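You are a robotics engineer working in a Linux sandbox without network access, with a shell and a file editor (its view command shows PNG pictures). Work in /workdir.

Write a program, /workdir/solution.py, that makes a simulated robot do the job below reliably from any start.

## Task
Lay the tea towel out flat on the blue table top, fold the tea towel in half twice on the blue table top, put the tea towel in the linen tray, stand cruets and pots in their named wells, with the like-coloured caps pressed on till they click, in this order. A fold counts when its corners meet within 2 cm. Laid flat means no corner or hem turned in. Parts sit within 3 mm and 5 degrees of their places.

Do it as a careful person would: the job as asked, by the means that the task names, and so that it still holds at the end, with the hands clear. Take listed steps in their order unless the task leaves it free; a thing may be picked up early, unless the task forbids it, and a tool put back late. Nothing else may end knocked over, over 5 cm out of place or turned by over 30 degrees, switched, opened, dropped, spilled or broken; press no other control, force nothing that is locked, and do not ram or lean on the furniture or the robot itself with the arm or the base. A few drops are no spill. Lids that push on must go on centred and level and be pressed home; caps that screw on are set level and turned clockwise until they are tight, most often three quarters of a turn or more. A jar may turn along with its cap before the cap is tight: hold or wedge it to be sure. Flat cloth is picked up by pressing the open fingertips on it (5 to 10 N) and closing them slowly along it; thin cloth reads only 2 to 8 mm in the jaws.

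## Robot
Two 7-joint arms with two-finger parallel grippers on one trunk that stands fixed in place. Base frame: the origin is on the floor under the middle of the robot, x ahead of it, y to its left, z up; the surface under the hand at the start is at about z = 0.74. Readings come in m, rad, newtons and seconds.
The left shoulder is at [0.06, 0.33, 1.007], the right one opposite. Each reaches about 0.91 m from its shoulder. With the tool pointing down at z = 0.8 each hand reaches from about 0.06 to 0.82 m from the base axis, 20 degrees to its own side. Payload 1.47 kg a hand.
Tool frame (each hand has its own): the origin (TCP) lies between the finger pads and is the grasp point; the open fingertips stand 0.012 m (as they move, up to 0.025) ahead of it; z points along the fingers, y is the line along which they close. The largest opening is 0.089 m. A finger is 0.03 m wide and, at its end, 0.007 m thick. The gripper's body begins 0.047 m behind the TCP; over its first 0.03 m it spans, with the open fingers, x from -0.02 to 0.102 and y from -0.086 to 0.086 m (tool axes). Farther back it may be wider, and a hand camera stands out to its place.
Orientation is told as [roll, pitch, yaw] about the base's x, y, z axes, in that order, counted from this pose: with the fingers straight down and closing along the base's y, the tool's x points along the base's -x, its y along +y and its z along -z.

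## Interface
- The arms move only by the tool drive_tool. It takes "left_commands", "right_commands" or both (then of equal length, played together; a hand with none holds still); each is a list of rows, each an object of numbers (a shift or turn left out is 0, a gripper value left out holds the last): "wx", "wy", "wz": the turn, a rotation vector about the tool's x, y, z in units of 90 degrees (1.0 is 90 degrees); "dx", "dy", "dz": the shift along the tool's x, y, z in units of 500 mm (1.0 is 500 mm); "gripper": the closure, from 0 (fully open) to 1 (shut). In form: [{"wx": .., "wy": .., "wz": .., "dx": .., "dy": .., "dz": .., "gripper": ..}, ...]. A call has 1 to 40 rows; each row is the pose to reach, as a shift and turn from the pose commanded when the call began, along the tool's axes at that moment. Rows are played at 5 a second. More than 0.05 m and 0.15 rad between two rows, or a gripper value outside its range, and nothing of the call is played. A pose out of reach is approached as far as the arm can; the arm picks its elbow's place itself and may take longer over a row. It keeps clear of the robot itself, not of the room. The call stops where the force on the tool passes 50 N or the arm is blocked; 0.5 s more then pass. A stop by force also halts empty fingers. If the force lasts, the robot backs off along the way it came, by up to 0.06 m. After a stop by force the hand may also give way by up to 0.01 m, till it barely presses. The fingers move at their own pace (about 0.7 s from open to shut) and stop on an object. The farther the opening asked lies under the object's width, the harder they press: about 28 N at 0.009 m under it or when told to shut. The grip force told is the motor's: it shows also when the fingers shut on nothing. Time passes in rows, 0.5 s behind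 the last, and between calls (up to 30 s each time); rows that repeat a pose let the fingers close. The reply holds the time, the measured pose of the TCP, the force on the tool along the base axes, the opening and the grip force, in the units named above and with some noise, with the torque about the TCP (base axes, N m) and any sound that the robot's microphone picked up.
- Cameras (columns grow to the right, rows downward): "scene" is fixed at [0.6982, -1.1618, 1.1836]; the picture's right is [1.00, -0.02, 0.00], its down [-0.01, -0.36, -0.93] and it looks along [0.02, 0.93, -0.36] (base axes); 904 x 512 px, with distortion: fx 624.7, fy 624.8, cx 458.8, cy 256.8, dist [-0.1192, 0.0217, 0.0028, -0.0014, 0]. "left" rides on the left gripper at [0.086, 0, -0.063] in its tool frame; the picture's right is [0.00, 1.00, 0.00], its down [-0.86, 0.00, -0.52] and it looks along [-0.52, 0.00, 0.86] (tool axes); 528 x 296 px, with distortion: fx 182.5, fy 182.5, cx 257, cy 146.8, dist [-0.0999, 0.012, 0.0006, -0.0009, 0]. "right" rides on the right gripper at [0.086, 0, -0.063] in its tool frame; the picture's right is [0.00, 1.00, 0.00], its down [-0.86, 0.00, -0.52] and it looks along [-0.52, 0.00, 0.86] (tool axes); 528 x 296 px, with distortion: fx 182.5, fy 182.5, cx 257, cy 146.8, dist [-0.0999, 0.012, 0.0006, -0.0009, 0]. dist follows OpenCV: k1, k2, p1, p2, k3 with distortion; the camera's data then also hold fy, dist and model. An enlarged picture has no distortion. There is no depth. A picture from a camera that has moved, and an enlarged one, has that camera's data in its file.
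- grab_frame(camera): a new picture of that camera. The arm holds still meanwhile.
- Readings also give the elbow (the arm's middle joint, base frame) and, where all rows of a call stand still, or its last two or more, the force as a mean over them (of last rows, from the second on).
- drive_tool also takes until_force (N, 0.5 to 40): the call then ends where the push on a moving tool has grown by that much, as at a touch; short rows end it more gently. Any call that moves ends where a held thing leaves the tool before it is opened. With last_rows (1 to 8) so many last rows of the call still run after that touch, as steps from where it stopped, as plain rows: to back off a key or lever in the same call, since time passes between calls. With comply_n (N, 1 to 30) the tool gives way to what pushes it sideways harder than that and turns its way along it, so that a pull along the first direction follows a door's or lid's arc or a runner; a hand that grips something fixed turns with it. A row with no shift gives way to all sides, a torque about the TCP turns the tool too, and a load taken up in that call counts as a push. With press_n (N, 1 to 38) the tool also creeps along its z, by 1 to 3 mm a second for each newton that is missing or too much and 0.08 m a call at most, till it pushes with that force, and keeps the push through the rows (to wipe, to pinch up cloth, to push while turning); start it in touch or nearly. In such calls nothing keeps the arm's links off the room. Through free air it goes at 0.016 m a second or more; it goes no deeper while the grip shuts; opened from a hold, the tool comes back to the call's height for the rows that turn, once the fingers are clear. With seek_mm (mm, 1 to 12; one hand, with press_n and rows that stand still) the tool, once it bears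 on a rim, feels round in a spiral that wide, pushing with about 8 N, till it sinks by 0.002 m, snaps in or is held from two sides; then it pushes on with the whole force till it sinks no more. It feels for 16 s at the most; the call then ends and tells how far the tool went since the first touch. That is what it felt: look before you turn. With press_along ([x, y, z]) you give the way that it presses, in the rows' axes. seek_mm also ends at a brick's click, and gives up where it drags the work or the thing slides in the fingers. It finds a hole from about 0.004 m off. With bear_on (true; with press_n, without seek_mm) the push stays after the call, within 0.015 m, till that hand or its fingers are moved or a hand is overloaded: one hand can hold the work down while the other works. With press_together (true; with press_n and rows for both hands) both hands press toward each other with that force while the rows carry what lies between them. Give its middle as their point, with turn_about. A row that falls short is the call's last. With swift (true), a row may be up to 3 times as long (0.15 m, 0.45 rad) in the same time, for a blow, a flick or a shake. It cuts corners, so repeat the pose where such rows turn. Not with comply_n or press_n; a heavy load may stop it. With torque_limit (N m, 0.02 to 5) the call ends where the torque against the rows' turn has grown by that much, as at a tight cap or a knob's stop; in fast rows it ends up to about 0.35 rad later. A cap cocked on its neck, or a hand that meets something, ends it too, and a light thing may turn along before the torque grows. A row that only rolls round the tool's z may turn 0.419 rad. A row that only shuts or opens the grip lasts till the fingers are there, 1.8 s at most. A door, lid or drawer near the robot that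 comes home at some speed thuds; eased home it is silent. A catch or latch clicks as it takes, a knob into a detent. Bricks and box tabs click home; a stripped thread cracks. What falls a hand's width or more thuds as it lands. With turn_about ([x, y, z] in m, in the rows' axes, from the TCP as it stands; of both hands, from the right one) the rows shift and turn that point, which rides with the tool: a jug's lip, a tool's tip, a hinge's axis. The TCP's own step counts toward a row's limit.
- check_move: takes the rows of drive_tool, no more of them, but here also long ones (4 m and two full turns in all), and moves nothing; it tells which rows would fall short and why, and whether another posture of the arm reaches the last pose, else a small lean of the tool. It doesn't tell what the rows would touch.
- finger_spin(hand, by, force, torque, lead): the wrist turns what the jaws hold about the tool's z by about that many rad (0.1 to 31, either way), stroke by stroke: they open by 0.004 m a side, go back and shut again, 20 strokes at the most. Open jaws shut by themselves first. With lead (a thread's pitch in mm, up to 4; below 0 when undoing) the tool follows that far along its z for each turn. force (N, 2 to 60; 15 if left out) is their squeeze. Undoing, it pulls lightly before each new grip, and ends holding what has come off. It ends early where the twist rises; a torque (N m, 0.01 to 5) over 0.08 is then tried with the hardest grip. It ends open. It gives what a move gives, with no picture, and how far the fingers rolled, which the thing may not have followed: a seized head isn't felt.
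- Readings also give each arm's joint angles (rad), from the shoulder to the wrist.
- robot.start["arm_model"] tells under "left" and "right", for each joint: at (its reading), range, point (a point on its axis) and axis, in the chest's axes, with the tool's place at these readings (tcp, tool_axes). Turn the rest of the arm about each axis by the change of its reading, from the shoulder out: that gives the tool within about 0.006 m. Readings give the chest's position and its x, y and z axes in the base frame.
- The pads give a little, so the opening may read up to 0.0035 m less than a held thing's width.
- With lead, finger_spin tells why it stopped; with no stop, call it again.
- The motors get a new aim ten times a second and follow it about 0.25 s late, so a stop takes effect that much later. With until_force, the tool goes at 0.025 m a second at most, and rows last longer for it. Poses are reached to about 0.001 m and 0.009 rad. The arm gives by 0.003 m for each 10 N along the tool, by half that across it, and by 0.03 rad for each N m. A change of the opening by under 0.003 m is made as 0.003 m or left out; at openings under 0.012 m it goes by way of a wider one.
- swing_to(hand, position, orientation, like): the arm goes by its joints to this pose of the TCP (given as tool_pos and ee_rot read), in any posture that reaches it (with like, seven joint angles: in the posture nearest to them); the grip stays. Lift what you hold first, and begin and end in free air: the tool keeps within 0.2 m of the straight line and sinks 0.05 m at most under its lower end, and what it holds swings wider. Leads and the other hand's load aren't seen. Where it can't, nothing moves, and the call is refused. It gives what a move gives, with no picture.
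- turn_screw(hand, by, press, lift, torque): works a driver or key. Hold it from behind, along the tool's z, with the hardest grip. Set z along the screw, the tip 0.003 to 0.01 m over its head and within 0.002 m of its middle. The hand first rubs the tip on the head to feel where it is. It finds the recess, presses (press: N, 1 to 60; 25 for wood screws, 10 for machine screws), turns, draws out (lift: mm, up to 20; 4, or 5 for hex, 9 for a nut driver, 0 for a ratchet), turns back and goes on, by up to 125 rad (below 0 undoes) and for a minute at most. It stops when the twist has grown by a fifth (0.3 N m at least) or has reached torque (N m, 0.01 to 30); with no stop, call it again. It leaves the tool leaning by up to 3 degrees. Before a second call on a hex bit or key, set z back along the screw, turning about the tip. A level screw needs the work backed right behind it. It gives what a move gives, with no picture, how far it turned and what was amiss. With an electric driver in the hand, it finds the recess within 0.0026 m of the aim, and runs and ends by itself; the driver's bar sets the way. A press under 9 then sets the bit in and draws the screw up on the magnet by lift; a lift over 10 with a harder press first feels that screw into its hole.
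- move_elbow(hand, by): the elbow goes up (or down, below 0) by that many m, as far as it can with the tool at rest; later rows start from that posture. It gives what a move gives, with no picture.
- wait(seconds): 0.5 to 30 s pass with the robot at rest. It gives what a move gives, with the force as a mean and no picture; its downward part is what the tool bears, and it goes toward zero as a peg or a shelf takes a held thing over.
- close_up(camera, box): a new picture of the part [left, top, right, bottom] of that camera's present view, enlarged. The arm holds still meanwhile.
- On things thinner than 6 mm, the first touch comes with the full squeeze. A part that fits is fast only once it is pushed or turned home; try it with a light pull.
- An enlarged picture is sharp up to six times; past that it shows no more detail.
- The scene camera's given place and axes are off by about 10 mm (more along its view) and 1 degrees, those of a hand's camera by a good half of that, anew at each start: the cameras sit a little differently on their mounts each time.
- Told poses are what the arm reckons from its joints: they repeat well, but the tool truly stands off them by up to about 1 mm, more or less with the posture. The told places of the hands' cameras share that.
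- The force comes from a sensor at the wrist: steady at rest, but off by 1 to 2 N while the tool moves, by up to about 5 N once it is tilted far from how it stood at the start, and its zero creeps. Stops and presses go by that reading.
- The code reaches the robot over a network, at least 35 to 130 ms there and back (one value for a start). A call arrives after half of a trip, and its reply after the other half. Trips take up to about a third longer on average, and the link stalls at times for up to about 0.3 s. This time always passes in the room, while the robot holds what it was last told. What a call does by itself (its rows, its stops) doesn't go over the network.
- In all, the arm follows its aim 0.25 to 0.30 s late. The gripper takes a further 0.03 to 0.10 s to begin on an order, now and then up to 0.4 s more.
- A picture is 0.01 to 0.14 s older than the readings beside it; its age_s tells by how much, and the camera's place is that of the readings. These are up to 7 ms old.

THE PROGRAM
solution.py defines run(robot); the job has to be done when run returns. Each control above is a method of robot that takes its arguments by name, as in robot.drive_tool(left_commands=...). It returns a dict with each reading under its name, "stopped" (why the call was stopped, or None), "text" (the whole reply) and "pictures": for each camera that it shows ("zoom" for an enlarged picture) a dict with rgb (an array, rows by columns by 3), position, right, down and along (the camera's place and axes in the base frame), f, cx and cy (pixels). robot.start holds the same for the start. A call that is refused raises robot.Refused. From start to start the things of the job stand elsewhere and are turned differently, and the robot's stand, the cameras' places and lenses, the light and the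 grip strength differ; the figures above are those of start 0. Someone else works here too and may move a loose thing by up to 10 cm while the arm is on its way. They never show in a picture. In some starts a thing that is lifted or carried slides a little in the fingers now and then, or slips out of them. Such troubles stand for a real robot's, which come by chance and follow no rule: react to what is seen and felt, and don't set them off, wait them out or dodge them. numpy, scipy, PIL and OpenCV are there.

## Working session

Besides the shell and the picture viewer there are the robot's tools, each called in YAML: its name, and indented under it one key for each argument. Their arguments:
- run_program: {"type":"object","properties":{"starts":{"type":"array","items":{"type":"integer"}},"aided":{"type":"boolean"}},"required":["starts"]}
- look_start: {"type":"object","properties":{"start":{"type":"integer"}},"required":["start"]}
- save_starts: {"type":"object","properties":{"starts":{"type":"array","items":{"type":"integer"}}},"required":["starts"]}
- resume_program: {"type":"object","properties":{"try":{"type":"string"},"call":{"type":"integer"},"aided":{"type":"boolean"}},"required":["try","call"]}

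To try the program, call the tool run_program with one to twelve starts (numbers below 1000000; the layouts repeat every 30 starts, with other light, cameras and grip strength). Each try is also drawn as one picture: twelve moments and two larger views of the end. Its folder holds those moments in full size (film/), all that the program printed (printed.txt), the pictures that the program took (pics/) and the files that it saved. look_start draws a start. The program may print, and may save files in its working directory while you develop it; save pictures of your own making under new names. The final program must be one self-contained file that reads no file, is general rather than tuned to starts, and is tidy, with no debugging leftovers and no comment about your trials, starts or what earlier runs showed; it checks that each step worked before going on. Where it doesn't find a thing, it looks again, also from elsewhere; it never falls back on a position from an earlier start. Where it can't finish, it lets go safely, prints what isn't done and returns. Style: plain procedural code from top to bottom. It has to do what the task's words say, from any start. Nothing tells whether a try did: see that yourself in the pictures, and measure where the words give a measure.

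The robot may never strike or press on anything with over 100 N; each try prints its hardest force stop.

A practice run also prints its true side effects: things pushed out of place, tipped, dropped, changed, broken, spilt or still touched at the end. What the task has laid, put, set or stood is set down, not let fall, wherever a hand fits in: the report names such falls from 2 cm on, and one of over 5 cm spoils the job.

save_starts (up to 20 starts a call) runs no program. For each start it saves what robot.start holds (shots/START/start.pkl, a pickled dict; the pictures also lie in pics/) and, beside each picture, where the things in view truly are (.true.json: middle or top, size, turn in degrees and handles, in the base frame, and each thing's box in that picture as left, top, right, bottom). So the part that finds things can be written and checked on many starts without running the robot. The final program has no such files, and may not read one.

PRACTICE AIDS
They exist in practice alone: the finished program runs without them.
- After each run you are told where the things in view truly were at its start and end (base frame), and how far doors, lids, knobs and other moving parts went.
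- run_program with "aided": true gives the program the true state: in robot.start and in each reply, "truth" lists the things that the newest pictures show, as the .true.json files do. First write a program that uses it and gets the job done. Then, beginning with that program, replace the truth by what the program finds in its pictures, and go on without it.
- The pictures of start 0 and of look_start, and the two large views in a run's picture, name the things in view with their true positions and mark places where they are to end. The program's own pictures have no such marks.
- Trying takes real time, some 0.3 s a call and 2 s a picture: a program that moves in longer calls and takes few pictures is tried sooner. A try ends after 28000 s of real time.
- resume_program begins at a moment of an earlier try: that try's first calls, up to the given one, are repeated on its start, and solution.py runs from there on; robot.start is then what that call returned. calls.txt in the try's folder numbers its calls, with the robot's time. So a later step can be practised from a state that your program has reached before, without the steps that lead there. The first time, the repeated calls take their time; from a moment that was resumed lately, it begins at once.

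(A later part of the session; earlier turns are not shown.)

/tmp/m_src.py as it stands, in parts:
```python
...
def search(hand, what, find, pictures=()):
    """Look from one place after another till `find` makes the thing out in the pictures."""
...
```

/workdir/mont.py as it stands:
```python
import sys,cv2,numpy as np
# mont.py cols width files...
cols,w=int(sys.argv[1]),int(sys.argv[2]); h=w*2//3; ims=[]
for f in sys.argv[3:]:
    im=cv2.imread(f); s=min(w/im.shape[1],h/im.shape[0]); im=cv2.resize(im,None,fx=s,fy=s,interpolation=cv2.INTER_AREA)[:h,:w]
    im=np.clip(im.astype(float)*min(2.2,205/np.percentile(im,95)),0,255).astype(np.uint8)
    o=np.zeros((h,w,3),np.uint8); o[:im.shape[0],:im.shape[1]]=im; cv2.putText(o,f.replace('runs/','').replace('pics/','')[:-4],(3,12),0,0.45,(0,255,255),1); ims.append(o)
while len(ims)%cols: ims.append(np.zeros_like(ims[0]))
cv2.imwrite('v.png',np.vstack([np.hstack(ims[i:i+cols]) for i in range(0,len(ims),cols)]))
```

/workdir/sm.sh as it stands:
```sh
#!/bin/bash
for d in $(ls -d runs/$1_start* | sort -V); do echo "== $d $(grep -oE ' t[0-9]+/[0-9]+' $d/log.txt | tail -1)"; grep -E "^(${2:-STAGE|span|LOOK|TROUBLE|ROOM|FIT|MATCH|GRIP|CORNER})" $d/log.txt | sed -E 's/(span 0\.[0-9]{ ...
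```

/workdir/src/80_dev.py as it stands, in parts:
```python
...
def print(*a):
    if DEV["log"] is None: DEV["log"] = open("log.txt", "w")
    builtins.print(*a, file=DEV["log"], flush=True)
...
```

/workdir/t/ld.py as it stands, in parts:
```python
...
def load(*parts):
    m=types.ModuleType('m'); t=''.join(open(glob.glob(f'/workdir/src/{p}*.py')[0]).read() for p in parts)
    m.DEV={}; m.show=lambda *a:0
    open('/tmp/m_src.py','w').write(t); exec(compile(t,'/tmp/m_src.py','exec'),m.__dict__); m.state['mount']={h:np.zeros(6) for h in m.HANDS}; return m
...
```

```bash
cd /workdir; ls; ls t dev
```

```text
build.py
dev
lay.png
lay.py
lg.py
lgc.sh
m0.png
m1.png
m2.png
mont.py
om.py
ortho.py
pics
pm.py
res.py
rl.sh
room.py
rs.sh
runs
shots
sl.py
sm.py
sm.sh
solution.py
src
start0
t
tab.py
tops.py
undef.py
v.png
zm.py
zs.py
dev:
40_cloth_old.py
45_fold_048.py
45_fold_053.py
45_fold_pinch2.py
85_fold_S.py
85_fold_hem.py
85_fold_last.py
85_fold_mid.py
85_fold_old.py
90_exp_flat.py
90_exp_items.py
base.py
cl.py
e1.py
e2.py
e3.py
e4.py
e5.py
e6.py
r036
r037
sift_cal.py

t:
cal1.py
cal2.py
cal3.py
cal4.py
cal5.py
col1.py
dls.py
dls2.py
droop.py
f2.py
f3.py
f4.py
f5.py
f6.py
fake.py
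find1.py
find2.py
flatc.py
front.py
geo1.py
geo2.py
hang.py
hang2.py
hang3.py
heapc.py
ik.py
j6.py
kin.py
kin2.py
kin3.py
lays.py
ld.py
mounts.pkl
null.py
pat1.py
plan1.py
rest.py
rest2.py
room2.py
st1.py
tips.py
trayc.py
```

```bash
cd /workdir && ./sm.sh 056 'STAGE|FIT|MATCH|GRIP|Begin|Trying|Stopped|Not done|The job|OVERHANG' | cut -c1-150 | head -230
```

```text
== runs/056_start7  t609/2282
Trying again: stopped in row 5 (right hand): the held thing left the tool; the commanded pose is now the measured one.;STAGE flatten;FIT [469 308.] [ 
== runs/056_start12  t930/3176
Trying again: stopped in row 6 (right hand): the held thing left the tool; the commanded pose is now the measured one.;STAGE flatten;FIT [466 301.] [1
== runs/056_start13  t656/2263
STAGE flatten;FIT [470 305.] [ 7 11 13 13.] [-13 4.];MATCH [[-471,21],[-469,1]] max 567;STAGE fold1;GRIP [0.0024,0.0024];FIT [235 315.] [6 8 3 5.] [-6
== runs/056_start14  t754/2313
STAGE flatten;FIT [472 305.] [ 3 11 10 20.] [-16 4.];MATCH [[-471,2],[-472,23]] max 567;STAGE fold1;GRIP [0.0023,0.0023];FIT [236 313.] [3 9 4 4.] [-7
== runs/056_start15  t689/2450
Trying again: stopped in row 5 (right hand): the held thing left the tool; the commanded pose is now the measured one.;STAGE flatten;FIT [471 305.] [ 
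== runs/056_start16  t804/2212
Trying again: the purple cap is not in the fingers.;STAGE flatten;FIT [472 306.] [12 5 16 8.] [-22 5.];MATCH [[470,7],[473,23]] max 570;STAGE fold1;GR
== runs/056_start17  t772/2913
STAGE flatten;FIT [466 303.] [ 9 8 21 12.] [-20 3.];MATCH [[472,9],[474,-10]] max 568;STAGE fold1;GRIP [0.0029,0.0024];FIT [235 312.] [5 5 8 4.] [-7 2
== runs/056_start18  t321/590
Trying again: the fingers met something on their way round the pepper pot.;Trying again: the salt pot has moved.;Trying again: the salt pot has moved.
== runs/056_start19  t762/2750
Trying again: the purple cap is not in the fingers.;STAGE flatten;FIT [476 311.] [ 2 5 5 43.] [-33 12.];MATCH [[-472,-4],[-466,39]] max 568;Beginning 
== runs/056_start20  t822/2967
STAGE flatten;FIT [472 307.] [ 7 8 13 10.] [-10 2.];MATCH [[471,2],[470,-8]] max 564;STAGE fold1;GRIP [0.0023,0.0023];FIT [235 313.] [5 6 6 6.] [-5 3.
== runs/056_start26  t1066/3188
STAGE flatten;Beginning the towel again: no corner of the towel lies free.;STAGE flatten;Beginning the towel again: no corner of the towel lies free.;
== runs/056_start29  t809/2981
STAGE flatten;Beginning the towel again: no corner of the towel lies free.;STAGE flatten;Beginning the towel again: stopped in row 5 (left hand): the 
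```

```bash
cd /workdir && for s in 7 12 13 14 15 16 17 19 20 26 29; do echo "== $s"; grep -E '^(STAGE|FIT|MATCH|GRIP|Begin|Stopped|Not done|The job|OVERHANG|AIM|FAR)' runs/056_start$s/log.txt | cut -c1-110 | tr '\n' ';' | sed 's/  */ /g; s/Beginning the towel again/AGAIN/g' | cut -c1-1500; echo; done
```

```text
== 7
STAGE flatten;FIT [469. 308.] [ 7. 13. 9. 16.] [-15. 7.];MATCH [[-475, 2], [-471, 24]] max 568;STAGE fold1;GRIP [0.0024, 0.0024];FIT [236. 314.] [6. 8. 3. 5.] [-6. 4.];MATCH [[1, 0], [-1, 0]] max 316;STAGE fold2;OVERHANG [0.019 0.023] [0.314 0.236] -0.9940782275339803 -0.00018813565072928673;MATCH [[-1, 1], [-8, -1]] max 309;GRIP [0.0024, 0.0028];FAR left [ 4. -2.];FAR right [-0.5 4. ];AIM -0.8895108956196162 0.019393235;FIT [160. 237.] [3. 0. 6. 2.] [-5. 7.];MATCH [[-1, 0], [18, -4]] max 18;STAGE tray;OVERHANG [0.023 0.025] [0.237 0.16 ] -0.6949570831944575 0.0013985441981430647;MATCH [[-1, -1], [5, 18]] max 19;GRIP [0.0032];AGAIN: swing_to was refused (it found no way there; nothing moved).;STAGE flatten;AGAIN: the left hand did not get where it was sent.;STAGE flatten;AGAIN: the hanging towel is not in view.;STAGE flatten;AGAIN: the left hand did not get where it was sent.;STAGE flatten;AGAIN: the right hand did not get where it was sent.;STAGE flatten;AGAIN: the left hand did not get where it was sent.;STAGE flatten;AGAIN: the right hand did not get where it was sent.;STAGE flatten;AGAIN: the left hand did not get where it was sent.;Stopped: the towel could not be folded and put away.;Not done: tea towel, oil cruet, vinegar cruet, salt pot, pepper pot, green cap, purple cap.;MATCH [[86, 46], [-21, -19]] max 124;

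== 12
STAGE flatten;FIT [466. 301.] [11. 9. 22. 22.] [-29. 1.];MATCH [[473, 4], [457, -22]] max 561;AGAIN: the towel does not lie flat.;STAGE flatten;AGAIN: the towel's opposite corners were not found.;STAGE flatten;FIT [466. 304.] [13. 9. 18. 13.] [-17. 4.];MATCH [[-471, 13], [-471, -11]] max 563;STAGE fold1;GRIP [0.0024, 0.0024];FIT [235. 311.] [7. 7. 2. 5.] [-7. 2.];MATCH [[-2, 2], [-4, 2]] max 315;STAGE fold2;OVERHANG [0.017 0.019] [0.311 0.235] -0.4981889689294179 -0.08542455493381847;MATCH [[-7, -3], [-2, -4]] max 308;GRIP [0.0029, 0.0024];FAR left [ 1. -5.];FAR right [-12.5 -2. ];AIM -1.1707428908433337 0.026917428;FIT [169. 236.] [4. 5. 8. 3.] [-5. 31.];MATCH [[184, -139], [-5, -5]] max 231;AGAIN: the corners of the second fold do not meet.;Stopped: late.;Not done: tea towel, oil cruet, vinegar cruet, salt pot, pepper pot, green cap, purple cap.;MATCH [[184, -139], [-5, -5]] max 231;

== 13
STAGE flatten;FIT [470. 305.] [ 7. 11. 13. 13.] [-13. 4.];MATCH [[-471, 21], [-469, 1]] max 567;STAGE fold1;GRIP [0.0024, 0.0024];FIT [235. 315.] [6. 8. 3. 5.] [-6. 3.];MATCH [[-3, 9], [-4, 9]] max 324;STAGE fold2;OVERHANG [0.018 0.024] [0.315 0.235] -1.3649167262474335 0.0025118465433250073;MATCH [[-10, -5], [-9, -3]] max 318;GRIP [0.0027, 0.0027];FAR left [ 5.5 -8. ];FAR right [-3.5 1. ];AIM -2.129140392563156 0.020196855;FIT [160. 236.] [3. 1. 4. 2.] [-4. 6.];MATCH [[17, -5], [-8, -3]] max 20;STAGE tray;OVERHANG [0.025 0.025] [0.236 0.16 ] 0.06152235904129471 0.0028949873785171667;MATCH [[5, 17], [2, -9]] max 20;GRIP [0.0036];FIT [162. 238.] [3. 4. 5. 1.] [-6. 6.];MATCH [[-2, -23], [0, -2]] max 23;STAGE items;The job is done.;MATCH [[-2, -23], [0, -2]] max 23;

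== 14
STAGE flatten;FIT [472. 305.] [ 3. 11. 10. 20.] [-16. 4.];MATCH [[-471, 2], [-472, 23]] max 567;STAGE fold1;GRIP [0.0023, 0.0023];FIT [236. 313.] [3. 9. 4. 4.] [-7. 2.];MATCH [[-1, 1], [-1, -1]] max 316;STAGE fold2;OVERHANG [-0.002 0.019] [0.313 0.236] -5.040167827142808 0.008940840710169717;MATCH [[1, 1], [-4, -1]] max 312;OVERHANG [-0.001 0.02 ] [0.313 0.236] -4.994809724069003 0.010451103305494418;MATCH [[0, 1], [-4, -1]] max 310;OVERHANG [0.004 0.021] [0.313 0.236] -4.164625800341497 0.012372058929254776;MATCH [[0, 1], [-4, -1]] max 312;OVERHANG [0.016 0.023] [0.313 0.236] -1.6864346492135256 0.01524216540884666;MATCH [[0, 2], [-4, -1]] max 311;GRIP [0.0023, 0.0023];FAR left [ 2.5 -3.5];FAR right [-3.5 4. ];AIM -1.8436611244358727 0.021256149;FIT [162. 238.] [3. 2. 4. 0.] [-3. 6.];MATCH [[0, 1], [17, 1]] max 17;STAGE tray;OVERHANG [0.021 0.022] [0.238 0.162] -0.4228480660663327 0.0018259505042419553;MATCH [[0, -1], [0, 16]] max 16;GRIP [0.0029];FIT [158. 243.] [3. 5. 4. 1.] [-5. 5.];MATCH [[3, -31], [3, -14]] max 35;STAGE items;The job is done.;MATCH [[3, -31], [3, -14]] max 35;

== 15
STAGE flatten;FIT [471. 305.] [ 9. 5. 17. 8.] [-15. 3.];MATCH [[471, 2], [470, -11]] max 568;STAGE fold1;GRIP [0.0024, 0.0024];FIT [236. 310.] [5. 6. 6. 4.] [-7. 3.];MATCH [[3, -3], [3, -2]] max 319;STAGE fold2;OVERHANG [0.018 0.028] [0.31 0.236] -2.3908238268809043 -0.03701376638872645;MATCH [[3, 2], [1, 4]] max 308;OVERHANG [0.019 0.025] [0.31 0.236] -1.5870050240731306 -0.03663548035165496;MATCH [[3, 2], [1, 3]] max 312;GRIP [0.0027, 0.0];AGAIN: the right hand has lost the towel.;STAGE flatten;AGAIN: the left hand did not get where it was sent.;STAGE flatten;AGAIN: the hanging towel is not in view.;STAGE flatten;AGAIN: the left hand did not get where it was sent.;STAGE flatten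;AGAIN: the hanging towel is not in view.;STAGE flatten;AGAIN: the left hand did not get where it was sent.;STAGE flatten;AGAIN: the hanging towel is not in view.;STAGE flatten;AGAIN: the left hand did not get where it was sent.;Stopped: the towel could not be folded and put away.;Not done: tea towel, oil cruet, vinegar cruet, salt pot, pepper pot, green cap, purple cap.;MATCH [[30, 65], [14, 23]] max 181;

== 16
STAGE flatten;FIT [472. 306.] [12. 5. 16. 8.] [-22. 5.];MATCH [[470, 7], [473, 23]] max 570;STAGE fold1;GRIP [0.0024, 0.0024];FIT [236. 316.] [7. 6. 3. 2.] [-5. 3.];MATCH [[0, 12], [0, 5]] max 323;STAGE fold2;OVERHANG [0.016 0.021] [0.316 0.236] -1.0747668126652157 -0.00042676804099983125;MATCH [[-8, -1], [-4, 1]] max 317;GRIP [0.0031, 0.0041];FAR left [ -3.5 -11. ];FAR right [-12.5 -6.5];AIM -2.953651901307918 0.028916419;FIT [163. 238.] [0. 1. 4. 4.] [-5. 5.];MATCH [[-5, 1], [-6, 0]] max 18;STAGE tray;OVERHANG [0.024 0.023] [0.238 0.163] 0.33406960126829494 0.002052365122358159;MATCH [[0, -5], [0, -6]] max 18;GRIP [0.0031];FIT [163. 242.] [2. 4. 1. 1.] [-3. 5.];MATCH [[-7, 4], [-3, 6]] max 10;STAGE items;The job is done.;MATCH [[-7, 4], [-3, 6]] max 10;

== 17
STAGE flatten;FIT [466. 303.] [ 9. 8. 21. 12.] [-20. 3.];MATCH [[472, 9], [474, -10]] max 568;STAGE fold1;GRIP [0.0029, 0.0024];FIT [235. 312.] [5. 5. 8. 4.] [-7. 2.];MATCH [[2, 1], [3, 0]] max 318;STAGE fold2;OVERHANG [0.021 0.027] [0.312 0.235] -1.5613917968504059 -0.0010254630065161087;MATCH [[-1, 1], [5, 4]] max 311;OVERHANG [0.021 0.023] [0.312 0.235] -0.607928094057469 -0.00030901914331182183;MATCH [[-1, 1], [2, 4]] max 317;GRIP [0.0031, 0.0103];FAR left [-5. 2.5];FAR right [-2. 5.5];AIM 0.0776065321447646 0.024433881;FIT [188. 238.] [ 6. 3. 6. 10.] [-8. 67.];MATCH [[0, 1], [-242, 121]] max 271;AGAIN: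 the corners of the second fold do not meet.;STAGE flatten;AGAIN: the right hand has lost the towel.;STAGE flatten;AGAIN: the towel's next corner does not lie free.;Stopped: late.;Not done: tea towel, oil cruet, vinegar cruet, salt pot, pepper pot, green cap, purple cap.;MATCH [[210, 56], [304, 53]] max 412;

== 19
STAGE flatten;FIT [476. 311.] [ 2. 5. 5. 43.] [-33. 12.];MATCH [[-472, -4], [-466, 39]] max 568;AGAIN: the towel does not lie flat.;STAGE flatten;AGAIN: the towel's next corner does not lie free.;STAGE flatten;FIT [458. 314.] [10. 17. 51. 9.] [-41. 9.];MATCH [[468, 51], [364, 119]] max 552;AGAIN: the towel does not lie flat.;Stopped: late.;Not done: tea towel, oil cruet, vinegar cruet, salt pot, pepper pot, green cap, purple cap.;MATCH [[468, 51], [364, 119]] max 552;

== 20
STAGE flatten;FIT [472. 307.] [ 7. 8. 13. 10.] [-10. 2.];MATCH [[471, 2], [470, -8]] max 564;STAGE fold1;GRIP [0.0023, 0.0023];FIT [235. 313.] [5. 6. 6. 6.] [-5. 3.];MATCH [[1, -4], [0, -1]] max 320;STAGE fold2;OVERHANG [0.019 0.024] [0.313 0.235] -1.0068319054300794 -0.001648881948632764;MATCH [[4, 0], [3, -1]] max 316;GRIP [0.0029, 0.0109];FAR left [-5. 5.5];FAR right [-3.5 2.5];AIM -0.22584796839336488 0.025679797;FIT [207. 230.] [ 0. 0. 20. 7.] [-17. 63.];MATCH [[4, 1], [-261, 110]] max 283;AGAIN: the corners of the second fold do not meet.;STAGE flatten;FIT [471. 299.] [ 8. 7. 23. 33.] [-37. 13.];MATCH [[-469, 28], [-468, -22]] max 555;AGAIN: the towel does not lie flat.;STAGE flatten;AGAIN: the towel's next corner does not lie free.;Stopped: late.;Not done: tea towel, oil cruet, vinegar cruet, salt pot, pepper pot, green cap, purple cap.;MATCH [[-223, -157], [-216, -58]] max 383;

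== 26
STAGE flatten;AGAIN: no corner of the towel lies free.;STAGE flatten;AGAIN: no corner of the towel lies free.;STAGE flatten;FIT [471. 301.] [ 5. 7. 21. 32.] [-35. 10.];MATCH [[471, 14], [472, -33]] max 562;AGAIN: the towel does not lie flat.;STAGE flatten;FIT [470. 305.] [ 9. 7. 13. 14.] [-14. 0.];MATCH [[-471, 15], [-472, -5]] max 561;STAGE fold1;GRIP [0.0027, 0.0023];FIT [237. 313.] [5. 5. 3. 3.] [-6. 4.];MATCH [[-2, -1], [-4, 4]] max 316;STAGE fold2;OVERHANG [0.014 0.023] [0.313 0.237] -2.269542240008652 -0.004010529741781715;MATCH [[-11, -5], [-5, -2]] max 312;OVERHANG [0.018 0.023] [0.313 0.237] -1.116130679171477 -0.0023094757926263427;MATCH [[-11, -6], [-5, -3]] max 313;GRIP [0.0027, 0.0133];FAR left [ 1. -6.5];FAR right [-9.5 -3.5];AIM -2.2173947014293947 0.026162803;FIT [163. 237.] [0. 3. 4. 1.] [-3. 5.];MATCH [[24, -14], [-4, -3]] max 28;STAGE tray;OVERHANG [0.022 0.022] [0.237 0.163] 0.10665079916570233 0.0023771559286506635;MATCH [[13, 23], [3, -4]] max 26;GRIP [0.003];FIT [165. 242.] [2. 1. 0. 3.] [-2. 6.];MATCH [[-10, -18], [0, -3]] max 21;STAGE items;The job is done.;MATCH [[-10, -18], [0, -3]] max 21;

== 29
STAGE flatten;AGAIN: no corner of the towel lies free.;STAGE flatten;AGAIN: stopped in row 5 (left hand): the arm was blocked; the commanded pose is now the me;STAGE flatten;AGAIN: no corner of the towel lies free.;STAGE flatten;AGAIN: the left hand did not get where it was sent.;STAGE flatten;AGAIN: the towel's next corner does not lie free.;Stopped: late.;Not done: tea towel, oil cruet, vinegar cruet, salt pot, pepper pot, green cap, purple cap.;MATCH [[142, -25], [154, 29]] max 297;
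```

```bash
cd /workdir && cat t/droop.py; python3 t/droop.py 056 7,12,13,14,15,16,17,20,26 | cut -c1-200 | head -70; cat zs.py
```

```text
import sys,re,math,numpy as np
from numpy import array,float32
for s in sys.argv[2].split(','):
    L=open(f'/workdir/runs/{sys.argv[1]}_start{s}/log.txt').read().split('\n')
    st=eval([l for l in L if l.startswith('STATE')][-1][6:]); (b,yaw)=st['bay']; a=math.radians(yaw); R=np.array([[math.cos(a),math.sin(a)],[-math.sin(a),math.cos(a)]])
    front=round((st['table'][0][0]-0.03)/0.05)*0.05+0.03
    i=L.index('STAGE fold2'); print('==',s,'front',front,'yaw',yaw); last=None
    for l in L[i-6:]:
        m=re.search(r'^(\d+) (\S+) t(\d+).* C(\[\[.*?\]\])',l)
        if l.startswith(('OVERHANG','FRONT')): print('   ',l[:60])
        if m:
            c=np.array(eval(m.group(4)),float); xy=c[:,:2]@R+b*1000-[front*1000,0]
            row=np.round(np.c_[xy,c[:,2]]).astype(int).tolist()
            if last is None or np.abs(np.array(row)-last).max()>1: print(m.group(1),m.group(2)[:18],m.group(3),row); last=np.array(row)
            if 'set_gap<scoop' in l: break
== 7 front 0.43000000000000005 yaw 0
199 swing<rest 349 [[31, -158, 4], [35, 158, 5], [36, 158, 1], [30, -158, 2]]
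    FRONT 256 0.430499999999999
204 slide<offer_at_edg 365 [[290, -120, 4], [-17, -114, 0], [-9, -113, -12], [291, -121, 2]]
    FRONT 110 0.4292499999999988
    OVERHANG [0.019 0.023] [0.314 0.236] -0.9940782275339803 -0.
215 scoop<fold_by_hem 392 [[290, -122, 3], [-6, -109, 38], [-12, -108, 20], [291, -122, 1]]
== 12 front 0.33000000000000007 yaw 0
438 swing<rest 858 [[45, -11, 2], [39, -324, 1], [43, -326, 1], [47, -13, 1]]
    FRONT 241 0.3272499999999987
443 slide<offer_at_edg 876 [[-24, -199, -10], [281, -203, 1], [283, -200, 1], [-18, -196, -16]]
444 rise<slide 877 [[-24, -198, -12], [282, -207, 1], [284, -203, 1], [-17, -195, -18]]
    FRONT 94 0.3244999999999985
    OVERHANG [0.017 0.019] [0.311 0.235] -0.4981889689294179 -0.
454 scoop<fold_by_hem 903 [[-20, -192, 18], [274, -209, 2], [279, -205, 1], [-27, -188, -18]]
== 13 front 0.38 yaw 0
185 swing<rest 334 [[35, 184, 1], [31, -131, 2], [35, -140, 1], [38, 175, 1]]
    FRONT 250 0.37949999999999895
190 slide<offer_at_edg 351 [[-25, -110, -6], [284, -119, 2], [293, -116, 1], [-15, -105, -8]]
    FRONT 92 0.37974999999999876
    OVERHANG [0.018 0.024] [0.315 0.235] -1.3649167262474335 0.0
201 scoop<fold_by_hem 379 [[-9, -106, 41], [282, -122, 2], [291, -119, 1], [-14, -100, 24]]
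== 14 front 0.33000000000000007 yaw 0
174 swing<rest 329 [[41, -117, 2], [39, 197, 10], [40, 198, 1], [42, -118, 1]]
    FRONT 242 0.3299999999999989
179 slide<offer_at_edg 345 [[289, -117, 2], [-22, -87, 5], [-18, -86, -10], [288, -117, 1]]
180 rise<slide 347 [[288, -119, 2], [-22, -87, 5], [-18, -86, -10], [287, -120, 1]]
    FRONT 75 0.3287499999999987
    OVERHANG [-0.002  0.019] [0.313 0.236] -5.040167827142808 0.
189 slide<offer_at_edg 366 [[286, -107, 2], [-22, -87, 5], [-18, -86, -10], [285, -108, 1]]
190 rise<slide 368 [[287, -116, 3], [-22, -87, 5], [-18, -86, -10], [287, -117, 1]]
    FRONT 75 0.3289999999999985
    OVERHANG [-0.001  0.02 ] [0.313 0.236] -4.994809724069003 0.
199 slide<offer_at_edg 389 [[285, -106, 3], [-22, -89, 5], [-19, -88, -10], [284, -107, 1]]
200 rise<slide 391 [[288, -112, 3], [-23, -89, 5], [-19, -88, -10], [288, -113, 1]]
    FRONT 75 0.3292499999999983
    OVERHANG [0.004 0.021] [0.313 0.236] -4.164625800341497 0.01
209 slide<offer_at_edg 411 [[286, -102, 3], [-24, -98, 5], [-20, -96, -11], [285, -103, 1]]
210 rise<slide 413 [[287, -103, 3], [-24, -98, 5], [-20, -97, -11], [287, -105, 1]]
    FRONT 77 0.3294999999999981
    OVERHANG [0.016 0.023] [0.313 0.236] -1.6864346492135256 0.0
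220 scoop<fold_by_hem 439 [[287, -103, 3], [-5, -97, 32], [-6, -95, 30], [287, -105, 1]]
== 15 front 0.33000000000000007 yaw 0
209 swing<rest 375 [[42, -304, 1], [43, 13, 1], [40, 15, 3], [39, -301, 5]]
    FRONT 238 0.3299999999999989
214 slide<offer_at_edg 393 [[284, -155, 1], [-23, -140, -19], [-23, -144, -18], [281, -158, 6]]
215 rise<slide 395 [[285, -157, 1], [-22, -140, -20], [-23, -144, -19], [282, -159, 5]]
    FRONT 89 0.3302499999999987
    OVERHANG [0.018 0.028] [0.31  0.236] -2.3908238268809043 -0.
224 slide<offer_at_edg 414 [[289, -154, 1], [-24, -142, -16], [-24, -146, -15], [285, -156, 5]]
    FRONT 90 0.3304999999999985
    OVERHANG [0.019 0.025] [0.31  0.236] -1.5870050240731306 -0.
235 scoop<fold_by_hem 442 [[288, -155, 1], [-28, -141, -8], [-26, -134, 12], [285, -157, 5]]
== 16 front 0.33000000000000007 yaw 0
176 swing<rest 307 [[42, 102, 1], [43, -216, 1], [43, -221, 1], [42, 90, 3]]
    FRONT 245 0.3299999999999989
181 slide<offer_at_edg 324 [[-24, -112, -9], [289, -115, 1], [293, -115, 1], [-15, -110, 0]]
182 rise<slide 326 [[-24, -111, -10], [289, -117, 1], [293, -118, 1], [-16, -110, 0]]
    FRONT 104 0.3302499999999987
    OVERHANG [0.016 0.021] [0.316 0.236] -1.0747668126652157 -0.
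192 scoop<fold_by_hem 353 [[-11, -103, 18], [275, -129, 1], [282, -129, 1], [-14, -101, 43]]
== 17 front 0.38 yaw 0
180 swing<rest 340 [[39, -243, 2], [36, 74, 1], [33, 74, 7], [37, -244, 5]]
    FRONT 235 0.37799999999999895
185 slide<offer_at_edg 358 [[286, -119, 2], [-21, -108, -22], [-26, -112, -16], [286, -120, 5]]
186 rise<slide 360 [[285, -120, 2], [-20, -108, -24], [-25, -112, -18], [286, -121, 5]]
    FRONT 81 0.37824999999999875
    OVERHANG [0.021 0.027] [0.312 0.235] -1.5613917968504059 -0.
195 slide<offer_at_edg 379 [[291, -116, 2], [-23, -112, -11], [-25, -116, -4], [292, -117, 4]]
    FRONT 93 0.37849999999999856
# zs.py run starts regex offset cols width : the close-ups taken right after log lines that match
import sys,re,glob,subprocess,os
run,starts,rx=sys.argv[1],sys.argv[2].split(','),sys.argv[3]; offs=[int(x) for x in sys.argv[4].split(',')]; files=[]
for s in starts:
    d=f'runs/{run}_start{s}'; n=0; hits=[]
    for l in open(d+'/log.txt'):
        m=re.match(r'(\d+) ',l)
        if m: n=int(m.group(1))
        if re.search(rx,l): hits.append(n)
    pics=sorted(glob.glob(d+'/pics/*_zoom.png')); nums=[int(l.split()[0]) for l in open(d+'/calls.txt') if 'close_up' in l]
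    for n in hits[:int(os.environ.get('N',1))] if 'LAST' not in os.environ else hits[-1:]:
        i=next((k for k,x in enumerate(nums) if x>n),len(nums))
        files+=[pics[min(i+o,len(pics)-1)] for o in offs]
subprocess.run(['python3','mont.py',sys.argv[5],sys.argv[6]]+files)
```

```bash
cd /workdir && cat > t/cs.py <<'E'
# cs.py run starts from_regex to_regex : true corners (table-front frame) and hand heights, step by step
import sys,re,math,numpy as np
from numpy import array,float32
for s in sys.argv[2].split(','):
    L=open(f'/workdir/runs/{sys.argv[1]}_start{s}/log.txt').read().split('\n')
    st=eval([l for l in L if l.startswith('STATE')][-1][6:]); (b,yaw)=st['bay']; a=math.radians(yaw); R=np.array([[math.cos(a),math.sin(a)],[-math.sin(a),math.cos(a)]])
    front=round((st['table'][0][0]-0.03)/0.05)*0.05+0.03
    idx=[i for i,l in enumerate(L) if re.search(sys.argv[3],l)]
    if not idx: continue
    i=idx[int(sys.argv[5]) if len(sys.argv)>5 else 0]; print('==',s,'front',round(front,2),'yaw',yaw); last=None
    for l in L[i:]:
        m=re.search(r'^(\d+) (\S+) t(\d+).* C(\[\[.*?\]\])',l)
        if m:
            c=np.array(eval(m.group(4)),float); xy=c[:,:2]@R+b*1000-[front*1000,0]
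            row=np.round(np.c_[xy,c[:,2]]).astype(int).tolist()
            hs=[(h,[x-round(front*1000),y,z-740],g) for h,x,y,z,g in [(h,int(x),int(y),int(z),g) for h,x,y,z,g in re.findall(r' ([LR])\[(-?\d+),(-?\d+),(-?\d+)\] F\S+ g([\d.]+)',l)]]
            if last is None or np.abs(np.array(row)-last).max()>1: print(m.group(1),m.group(2)[:16],str(row).replace(' ',''),' '.join(f'{h}{p}g{g}'.replace(' ','') for h,p,g in hs)); last=np.array(row)
        if l is not L[i] and re.search(sys.argv[4],l): break
E
python3 t/cs.py 056 14,7,13,16 'scoop<fold_by_hem' 'STAGE items|Beginning'
```

```text
== 14 front 0.33 yaw 0
219 scoop<fold_by_he [[287,-103,3],[-24,-98,5],[-20,-97,-11],[287,-105,1]] L[12,84,10]g84.0 R[7,-69,10]g84.0
220 scoop<fold_by_he [[287,-103,3],[-5,-97,32],[-6,-95,30],[287,-105,1]] L[-6,86,42]g2.3 R[-10,-70,42]g2.3
223 lead<fold_by_hem [[287,-104,3],[134,-101,144],[133,-99,143],[287,-105,1]] L[138,78,154]g2.3 R[134,-74,155]g2.3
226 lead<fold_by_hem [[289,-104,3],[267,-105,34],[266,-103,32],[289,-105,1]] L[273,77,45]g2.3 R[267,-78,44]g2.3
228 open_ahead<fold_ [[289,-105,3],[298,-108,2],[281,-109,6],[289,-106,1]] L[323,75,44]g39.6 R[317,-80,43]g39.6
236 slide<offer_at_e [[214,72,3],[216,82,3],[216,66,6],[214,73,1]] L[28,40,28]g0.0 R[166,-41,28]g0.0
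249 put_in_tray<put_ [[79,58,63],[80,62,64],[99,58,64],[76,61,63]] L[97,0,316]g2.9
250 swing<put_in_tra [[121,428,62],[118,424,63],[96,428,65],[125,426,61]] L[110,483,316]g2.9
252 put_in_tray<put_ [[146,411,1],[144,408,1],[132,419,5],[159,426,2]] L[310,488,139]g2.9
253 put_in_tray<put_ [[200,418,6],[200,414,8],[197,428,12],[197,449,6]] L[417,492,48]g2.9
== 7 front 0.43 yaw 0
214 scoop<fold_by_he [[290,-121,3],[-18,-114,0],[-10,-113,-12],[291,-122,2]] L[10,80,10]g84.0 R[7,-75,10]g84.0
215 scoop<fold_by_he [[290,-122,3],[-6,-109,38],[-12,-108,20],[291,-122,1]] L[-6,80,42]g2.4 R[-10,-74,41]g2.8
218 lead<fold_by_hem [[290,-122,3],[132,-112,149],[127,-110,136],[291,-122,1]] L[136,78,155]g2.4 R[134,-77,155]g2.8
221 lead<fold_by_hem [[291,-122,3],[276,-112,39],[263,-112,24],[292,-122,1]] L[271,74,44]g2.4 R[269,-78,44]g2.8
223 open_ahead<fold_ [[290,-122,3],[304,-117,1],[286,-113,20],[291,-122,1]] L[322,75,44]g39.6 R[319,-80,45]g40.0
231 slide<offer_at_e [[216,67,3],[211,80,1],[207,62,19],[216,68,1]] L[26,41,28]g0.0 R[162,-40,28]g0.0
241 scoop<put_in_tra [[214,66,3],[209,80,1],[205,62,19],[214,68,1]] L[-9,3,42]g3.2
244 put_in_tray<put_ [[63,55,62],[80,65,65],[98,53,68],[60,54,59]] L[96,0,313]g3.2
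== 13 front 0.38 yaw 0
200 scoop<fold_by_he [[-25,-110,-6],[284,-120,2],[293,-117,1],[-15,-105,-8]] L[10,81,10]g84.0 R[7,-73,10]g83.6
201 scoop<fold_by_he [[-9,-106,41],[282,-122,2],[291,-119,1],[-14,-100,24]] L[-6,81,41]g2.7 R[-9,-74,43]g2.7
204 lead<fold_by_hem [[133,-108,153],[282,-121,3],[291,-119,1],[126,-103,140]] L[137,76,155]g2.7 R[135,-76,155]g2.7
207 lead<fold_by_hem [[272,-116,43],[283,-122,2],[291,-119,1],[264,-113,30]] L[277,71,44]g2.7 R[270,-84,44]g2.7
209 open_ahead<fold_ [[303,-121,7],[283,-122,2],[291,-119,1],[286,-116,12]] L[328,69,44]g39.6 R[320,-86,44]g39.6
217 slide<offer_at_e [[214,85,6],[215,66,2],[213,74,1],[209,68,12]] L[26,40,28]g0.0 R[164,-39,28]g0.0
230 put_in_tray<put_ [[72,70,61],[61,50,62],[55,53,62],[85,50,64]] L[93,2,313]g3.6
231 swing<put_in_tra [[3,323,61],[13,339,61],[20,335,60],[-13,343,64]] L[-4,392,313]g3.6
233 put_in_tray<put_ [[28,311,3],[33,320,1],[34,323,1],[24,334,6]] L[197,388,140]g3.6
234 put_in_tray<put_ [[87,316,10],[88,324,7],[88,326,6],[89,339,17]] L[307,385,47]g3.6
== 16 front 0.33 yaw 0
191 scoop<fold_by_he [[-24,-111,-10],[289,-117,1],[293,-118,1],[-16,-110,0]] L[14,79,10]g84.0 R[10,-74,10]g84.0
192 scoop<fold_by_he [[-11,-103,18],[275,-129,1],[282,-129,1],[-14,-101,43]] L[-3,80,42]g3.1 R[-6,-74,42]g4.1
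195 lead<fold_by_hem [[126,-105,133],[275,-129,1],[282,-129,1],[131,-104,158]] L[141,76,155]g3.1 R[137,-77,154]g4.1
198 lead<fold_by_hem [[251,-117,25],[276,-129,1],[282,-129,1],[258,-116,48]] L[274,65,44]g3.1 R[262,-88,45]g4.1
200 open_ahead<fold_ [[292,-124,17],[276,-129,1],[282,-129,1],[294,-125,10]] L[324,63,44]g40.1 R[311,-90,44]g40.1
201 rise<open_ahead [[289,-124,21],[276,-129,1],[282,-129,1],[294,-125,10]] L[323,64,225]g40.1 R[312,-91,226]g40.1
208 slide<offer_at_e [[210,78,22],[215,66,1],[214,72,1],[209,83,11]] L[27,41,28]g0.0 R[165,-41,28]g0.0
221 put_in_tray<put_ [[94,71,65],[72,62,63],[75,66,65],[86,71,66]] L[96,2,315]g3.1
222 swing<put_in_tra [[134,183,65],[155,195,62],[154,193,64],[142,185,65]] L[124,250,315]g2.7
224 put_in_tray<put_ [[164,196,6],[174,202,1],[179,196,2],[174,193,5]] L[309,323,141]g3.1
225 put_in_tray<put_ [[228,226,19],[233,226,6],[236,220,7],[235,222,18]] L[412,364,46]g3.1
```

```bash
cd /workdir && for s in 13 14 16; do awk '/^STAGE|^The job/{print $0, last} match($0,/ t[0-9]+\/[0-9]+/){last=substr($0,RSTART,RLENGTH)}' runs/056_start$s/log.txt | tr '\n' ';'; echo; done; python3 - <<'E'
import pickle,glob,json,numpy as np
rows=[]
for s in range(30):
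    fs=glob.glob(f'/workdir/shots/{s}/**/*.true.json',recursive=True)
    th={}
    for f in fs:
        j=json.load(open(f)); j=j if isinstance(j,list) else j.get('things',j.get('truth',[]))
        for t in j: th[t['name']+('_top' if 'top' in t else '')]=t
    if s==0: print(list(th)); print(th.get('linen tray'))
    tr=th.get('linen tray') or th.get('linen tray_top'); tb=[t for n,t in th.items() if 'table' in n]
    print(s, tr and [round(x,3) for x in tr.get('centre',tr.get('top'))[:2]], tr and tr.get('turn',tr.get('yaw')), [[round(x,2) for x in t.get('centre',t.get('top'))[:2]] for t in tb], end=' | ')
E
```

```text
STAGE flatten  t105/213;STAGE fold1  t301/1350;STAGE fold2  t337/1485;STAGE tray  t401/1715;STAGE items  t461/1958;The job is done.  t656/2263;
STAGE flatten  t108/218;STAGE fold1  t296/1194;STAGE fold2  t332/1326;STAGE tray  t461/1702;STAGE items  t522/1942;The job is done.  t754/2313;
STAGE flatten  t144/287;STAGE fold1  t273/978;STAGE fold2  t310/1125;STAGE tray  t374/1359;STAGE items  t433/1625;The job is done.  t804/2212;
['tea towel', 'blue table top_top', 'linen tray_top', 'wooden cruet stand', 'oil cruet', 'vinegar cruet', 'salt pot', 'pepper pot', 'green cruet cap', 'purple cruet cap', 'linen tray', 'red thumb nut']
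{'name': 'linen tray', 'centre': [0.635, 0.284, 0.765], 'size': [0.32, 0.24, 0.05], 'yaw': -169.0, 'tilt': 0, 'foot_top_z': [0.74, 0.79], 'box': [312, 45, 452, 203]}
0 [0.635, 0.284] -169.0 [[0.73, -0.05]] | 1 [0.691, 0.447] 178.0 [[0.73, 0.05]] | 2 [0.63, 0.384] 176.0 [[0.68, 0.0]] | 3 [0.672, 0.352] -157.0 [[0.73, 0.0]] | 4 [0.518, 0.336] 176.0 [[0.68, -0.05]] | 5 [0.564, 0.334] -156.0 [[0.58, 0.05]] | 6 [0.504, 0.431] 171.0 [[0.63, 0.1]] | 7 [0.695, 0.412] -174.0 [[0.78, 0.05]] | 8 [0.471, 0.424] -178.0 [[0.63, 0.1]] | 9 [0.66, 0.258] 167.0 [[0.73, -0.05]] | 10 [0.612, 0.305] -162.0 [[0.73, 0.05]] | 11 [0.675, 0.37] 174.0 [[0.73, 0.0]] | 12 [0.623, 0.226] -155.0 [[0.68, -0.05]] | 13 [0.596, 0.387] 179.0 [[0.73, 0.0]] | 14 [0.657, 0.488] -178.0 [[0.68, 0.1]] | 15 [0.565, 0.278] -155.0 [[0.68, -0.05]] | 16 [0.656, 0.33] -159.0 [[0.68, 0.0]] | 17 [0.632, 0.266] -178.0 [[0.73, -0.05]] | 18 [0.474, 0.238] -177.0 [[0.63, -0.05]] | 19 [0.529, 0.239] 158.0 [[0.63, -0.05]] | 20 [0.544, 0.336] 165.0 [[0.58, 0.05]] | 21 [0.6, 0.485] -179.0 [[0.63, 0.1]] | 22 [0.659, 0.414] 164.0 [[0.68, 0.1]] | 23 [0.667, 0.317] 163.0 [[0.68, 0.05]] | 24 [0.678, 0.289] 168.0 [] | 25 [0.581, 0.363] -172.0 [[0.63, 0.0]] | 26 [0.535, 0.305] 165.0 [[0.63, 0.05]] | 27 [0.64, 0.244] 178.0 [[0.73, -0.05]] | 28 [0.53, 0.306] 178.0 [[0.63, 0.0]] | 29 [0.559, 0.203] -152.0 [[0.68, -0.05]] | 
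```

```bash
cd /workdir && cat > t/os.py <<'E'
# os.py run starts regex which(-1 last o-picture before the match) cols width
import sys,re,glob,subprocess,os,cv2
run,starts,rx=sys.argv[1],sys.argv[2].split(','),sys.argv[3]; offs=[int(x) for x in sys.argv[4].split(',')]; files=[]
for s in starts:
    d=f'runs/{run}_start{s}'; n=0; hits=[]
    for l in open(d+'/log.txt'):
        m=re.match(r'(\d+) ',l)
        if m: n=int(m.group(1))
        if re.search(rx,l): hits.append(n)
    pics=sorted(glob.glob(d+'/o[0-9]*.png'),key=lambda p:int(p.split('/o')[-1][:-4])); nums=[int(p.split('/o')[-1][:-4]) for p in pics]
    for n in hits[:int(os.environ.get('N',9))]:
        i=next((k for k,x in enumerate(nums) if x>n+1),len(nums))
        for o in offs:
            p=pics[max(0,min(i+o,len(pics)-1))]; im=cv2.imread(p); cv2.putText(im,f'{s}:{p.split("/o")[-1][:-4]}',(5,25),0,0.9,(255,255,255),2)
            q=f'/tmp/os{len(files)}.png'; cv2.imwrite(q,im); files.append(q)
subprocess.run(['python3','mont.py',sys.argv[5],sys.argv[6]]+files)
E
python3 t/os.py 056 26,29,17,19,20 'no corner of the towel lies free|next corner does not' -1 4 400
```

```text
(no output)
```

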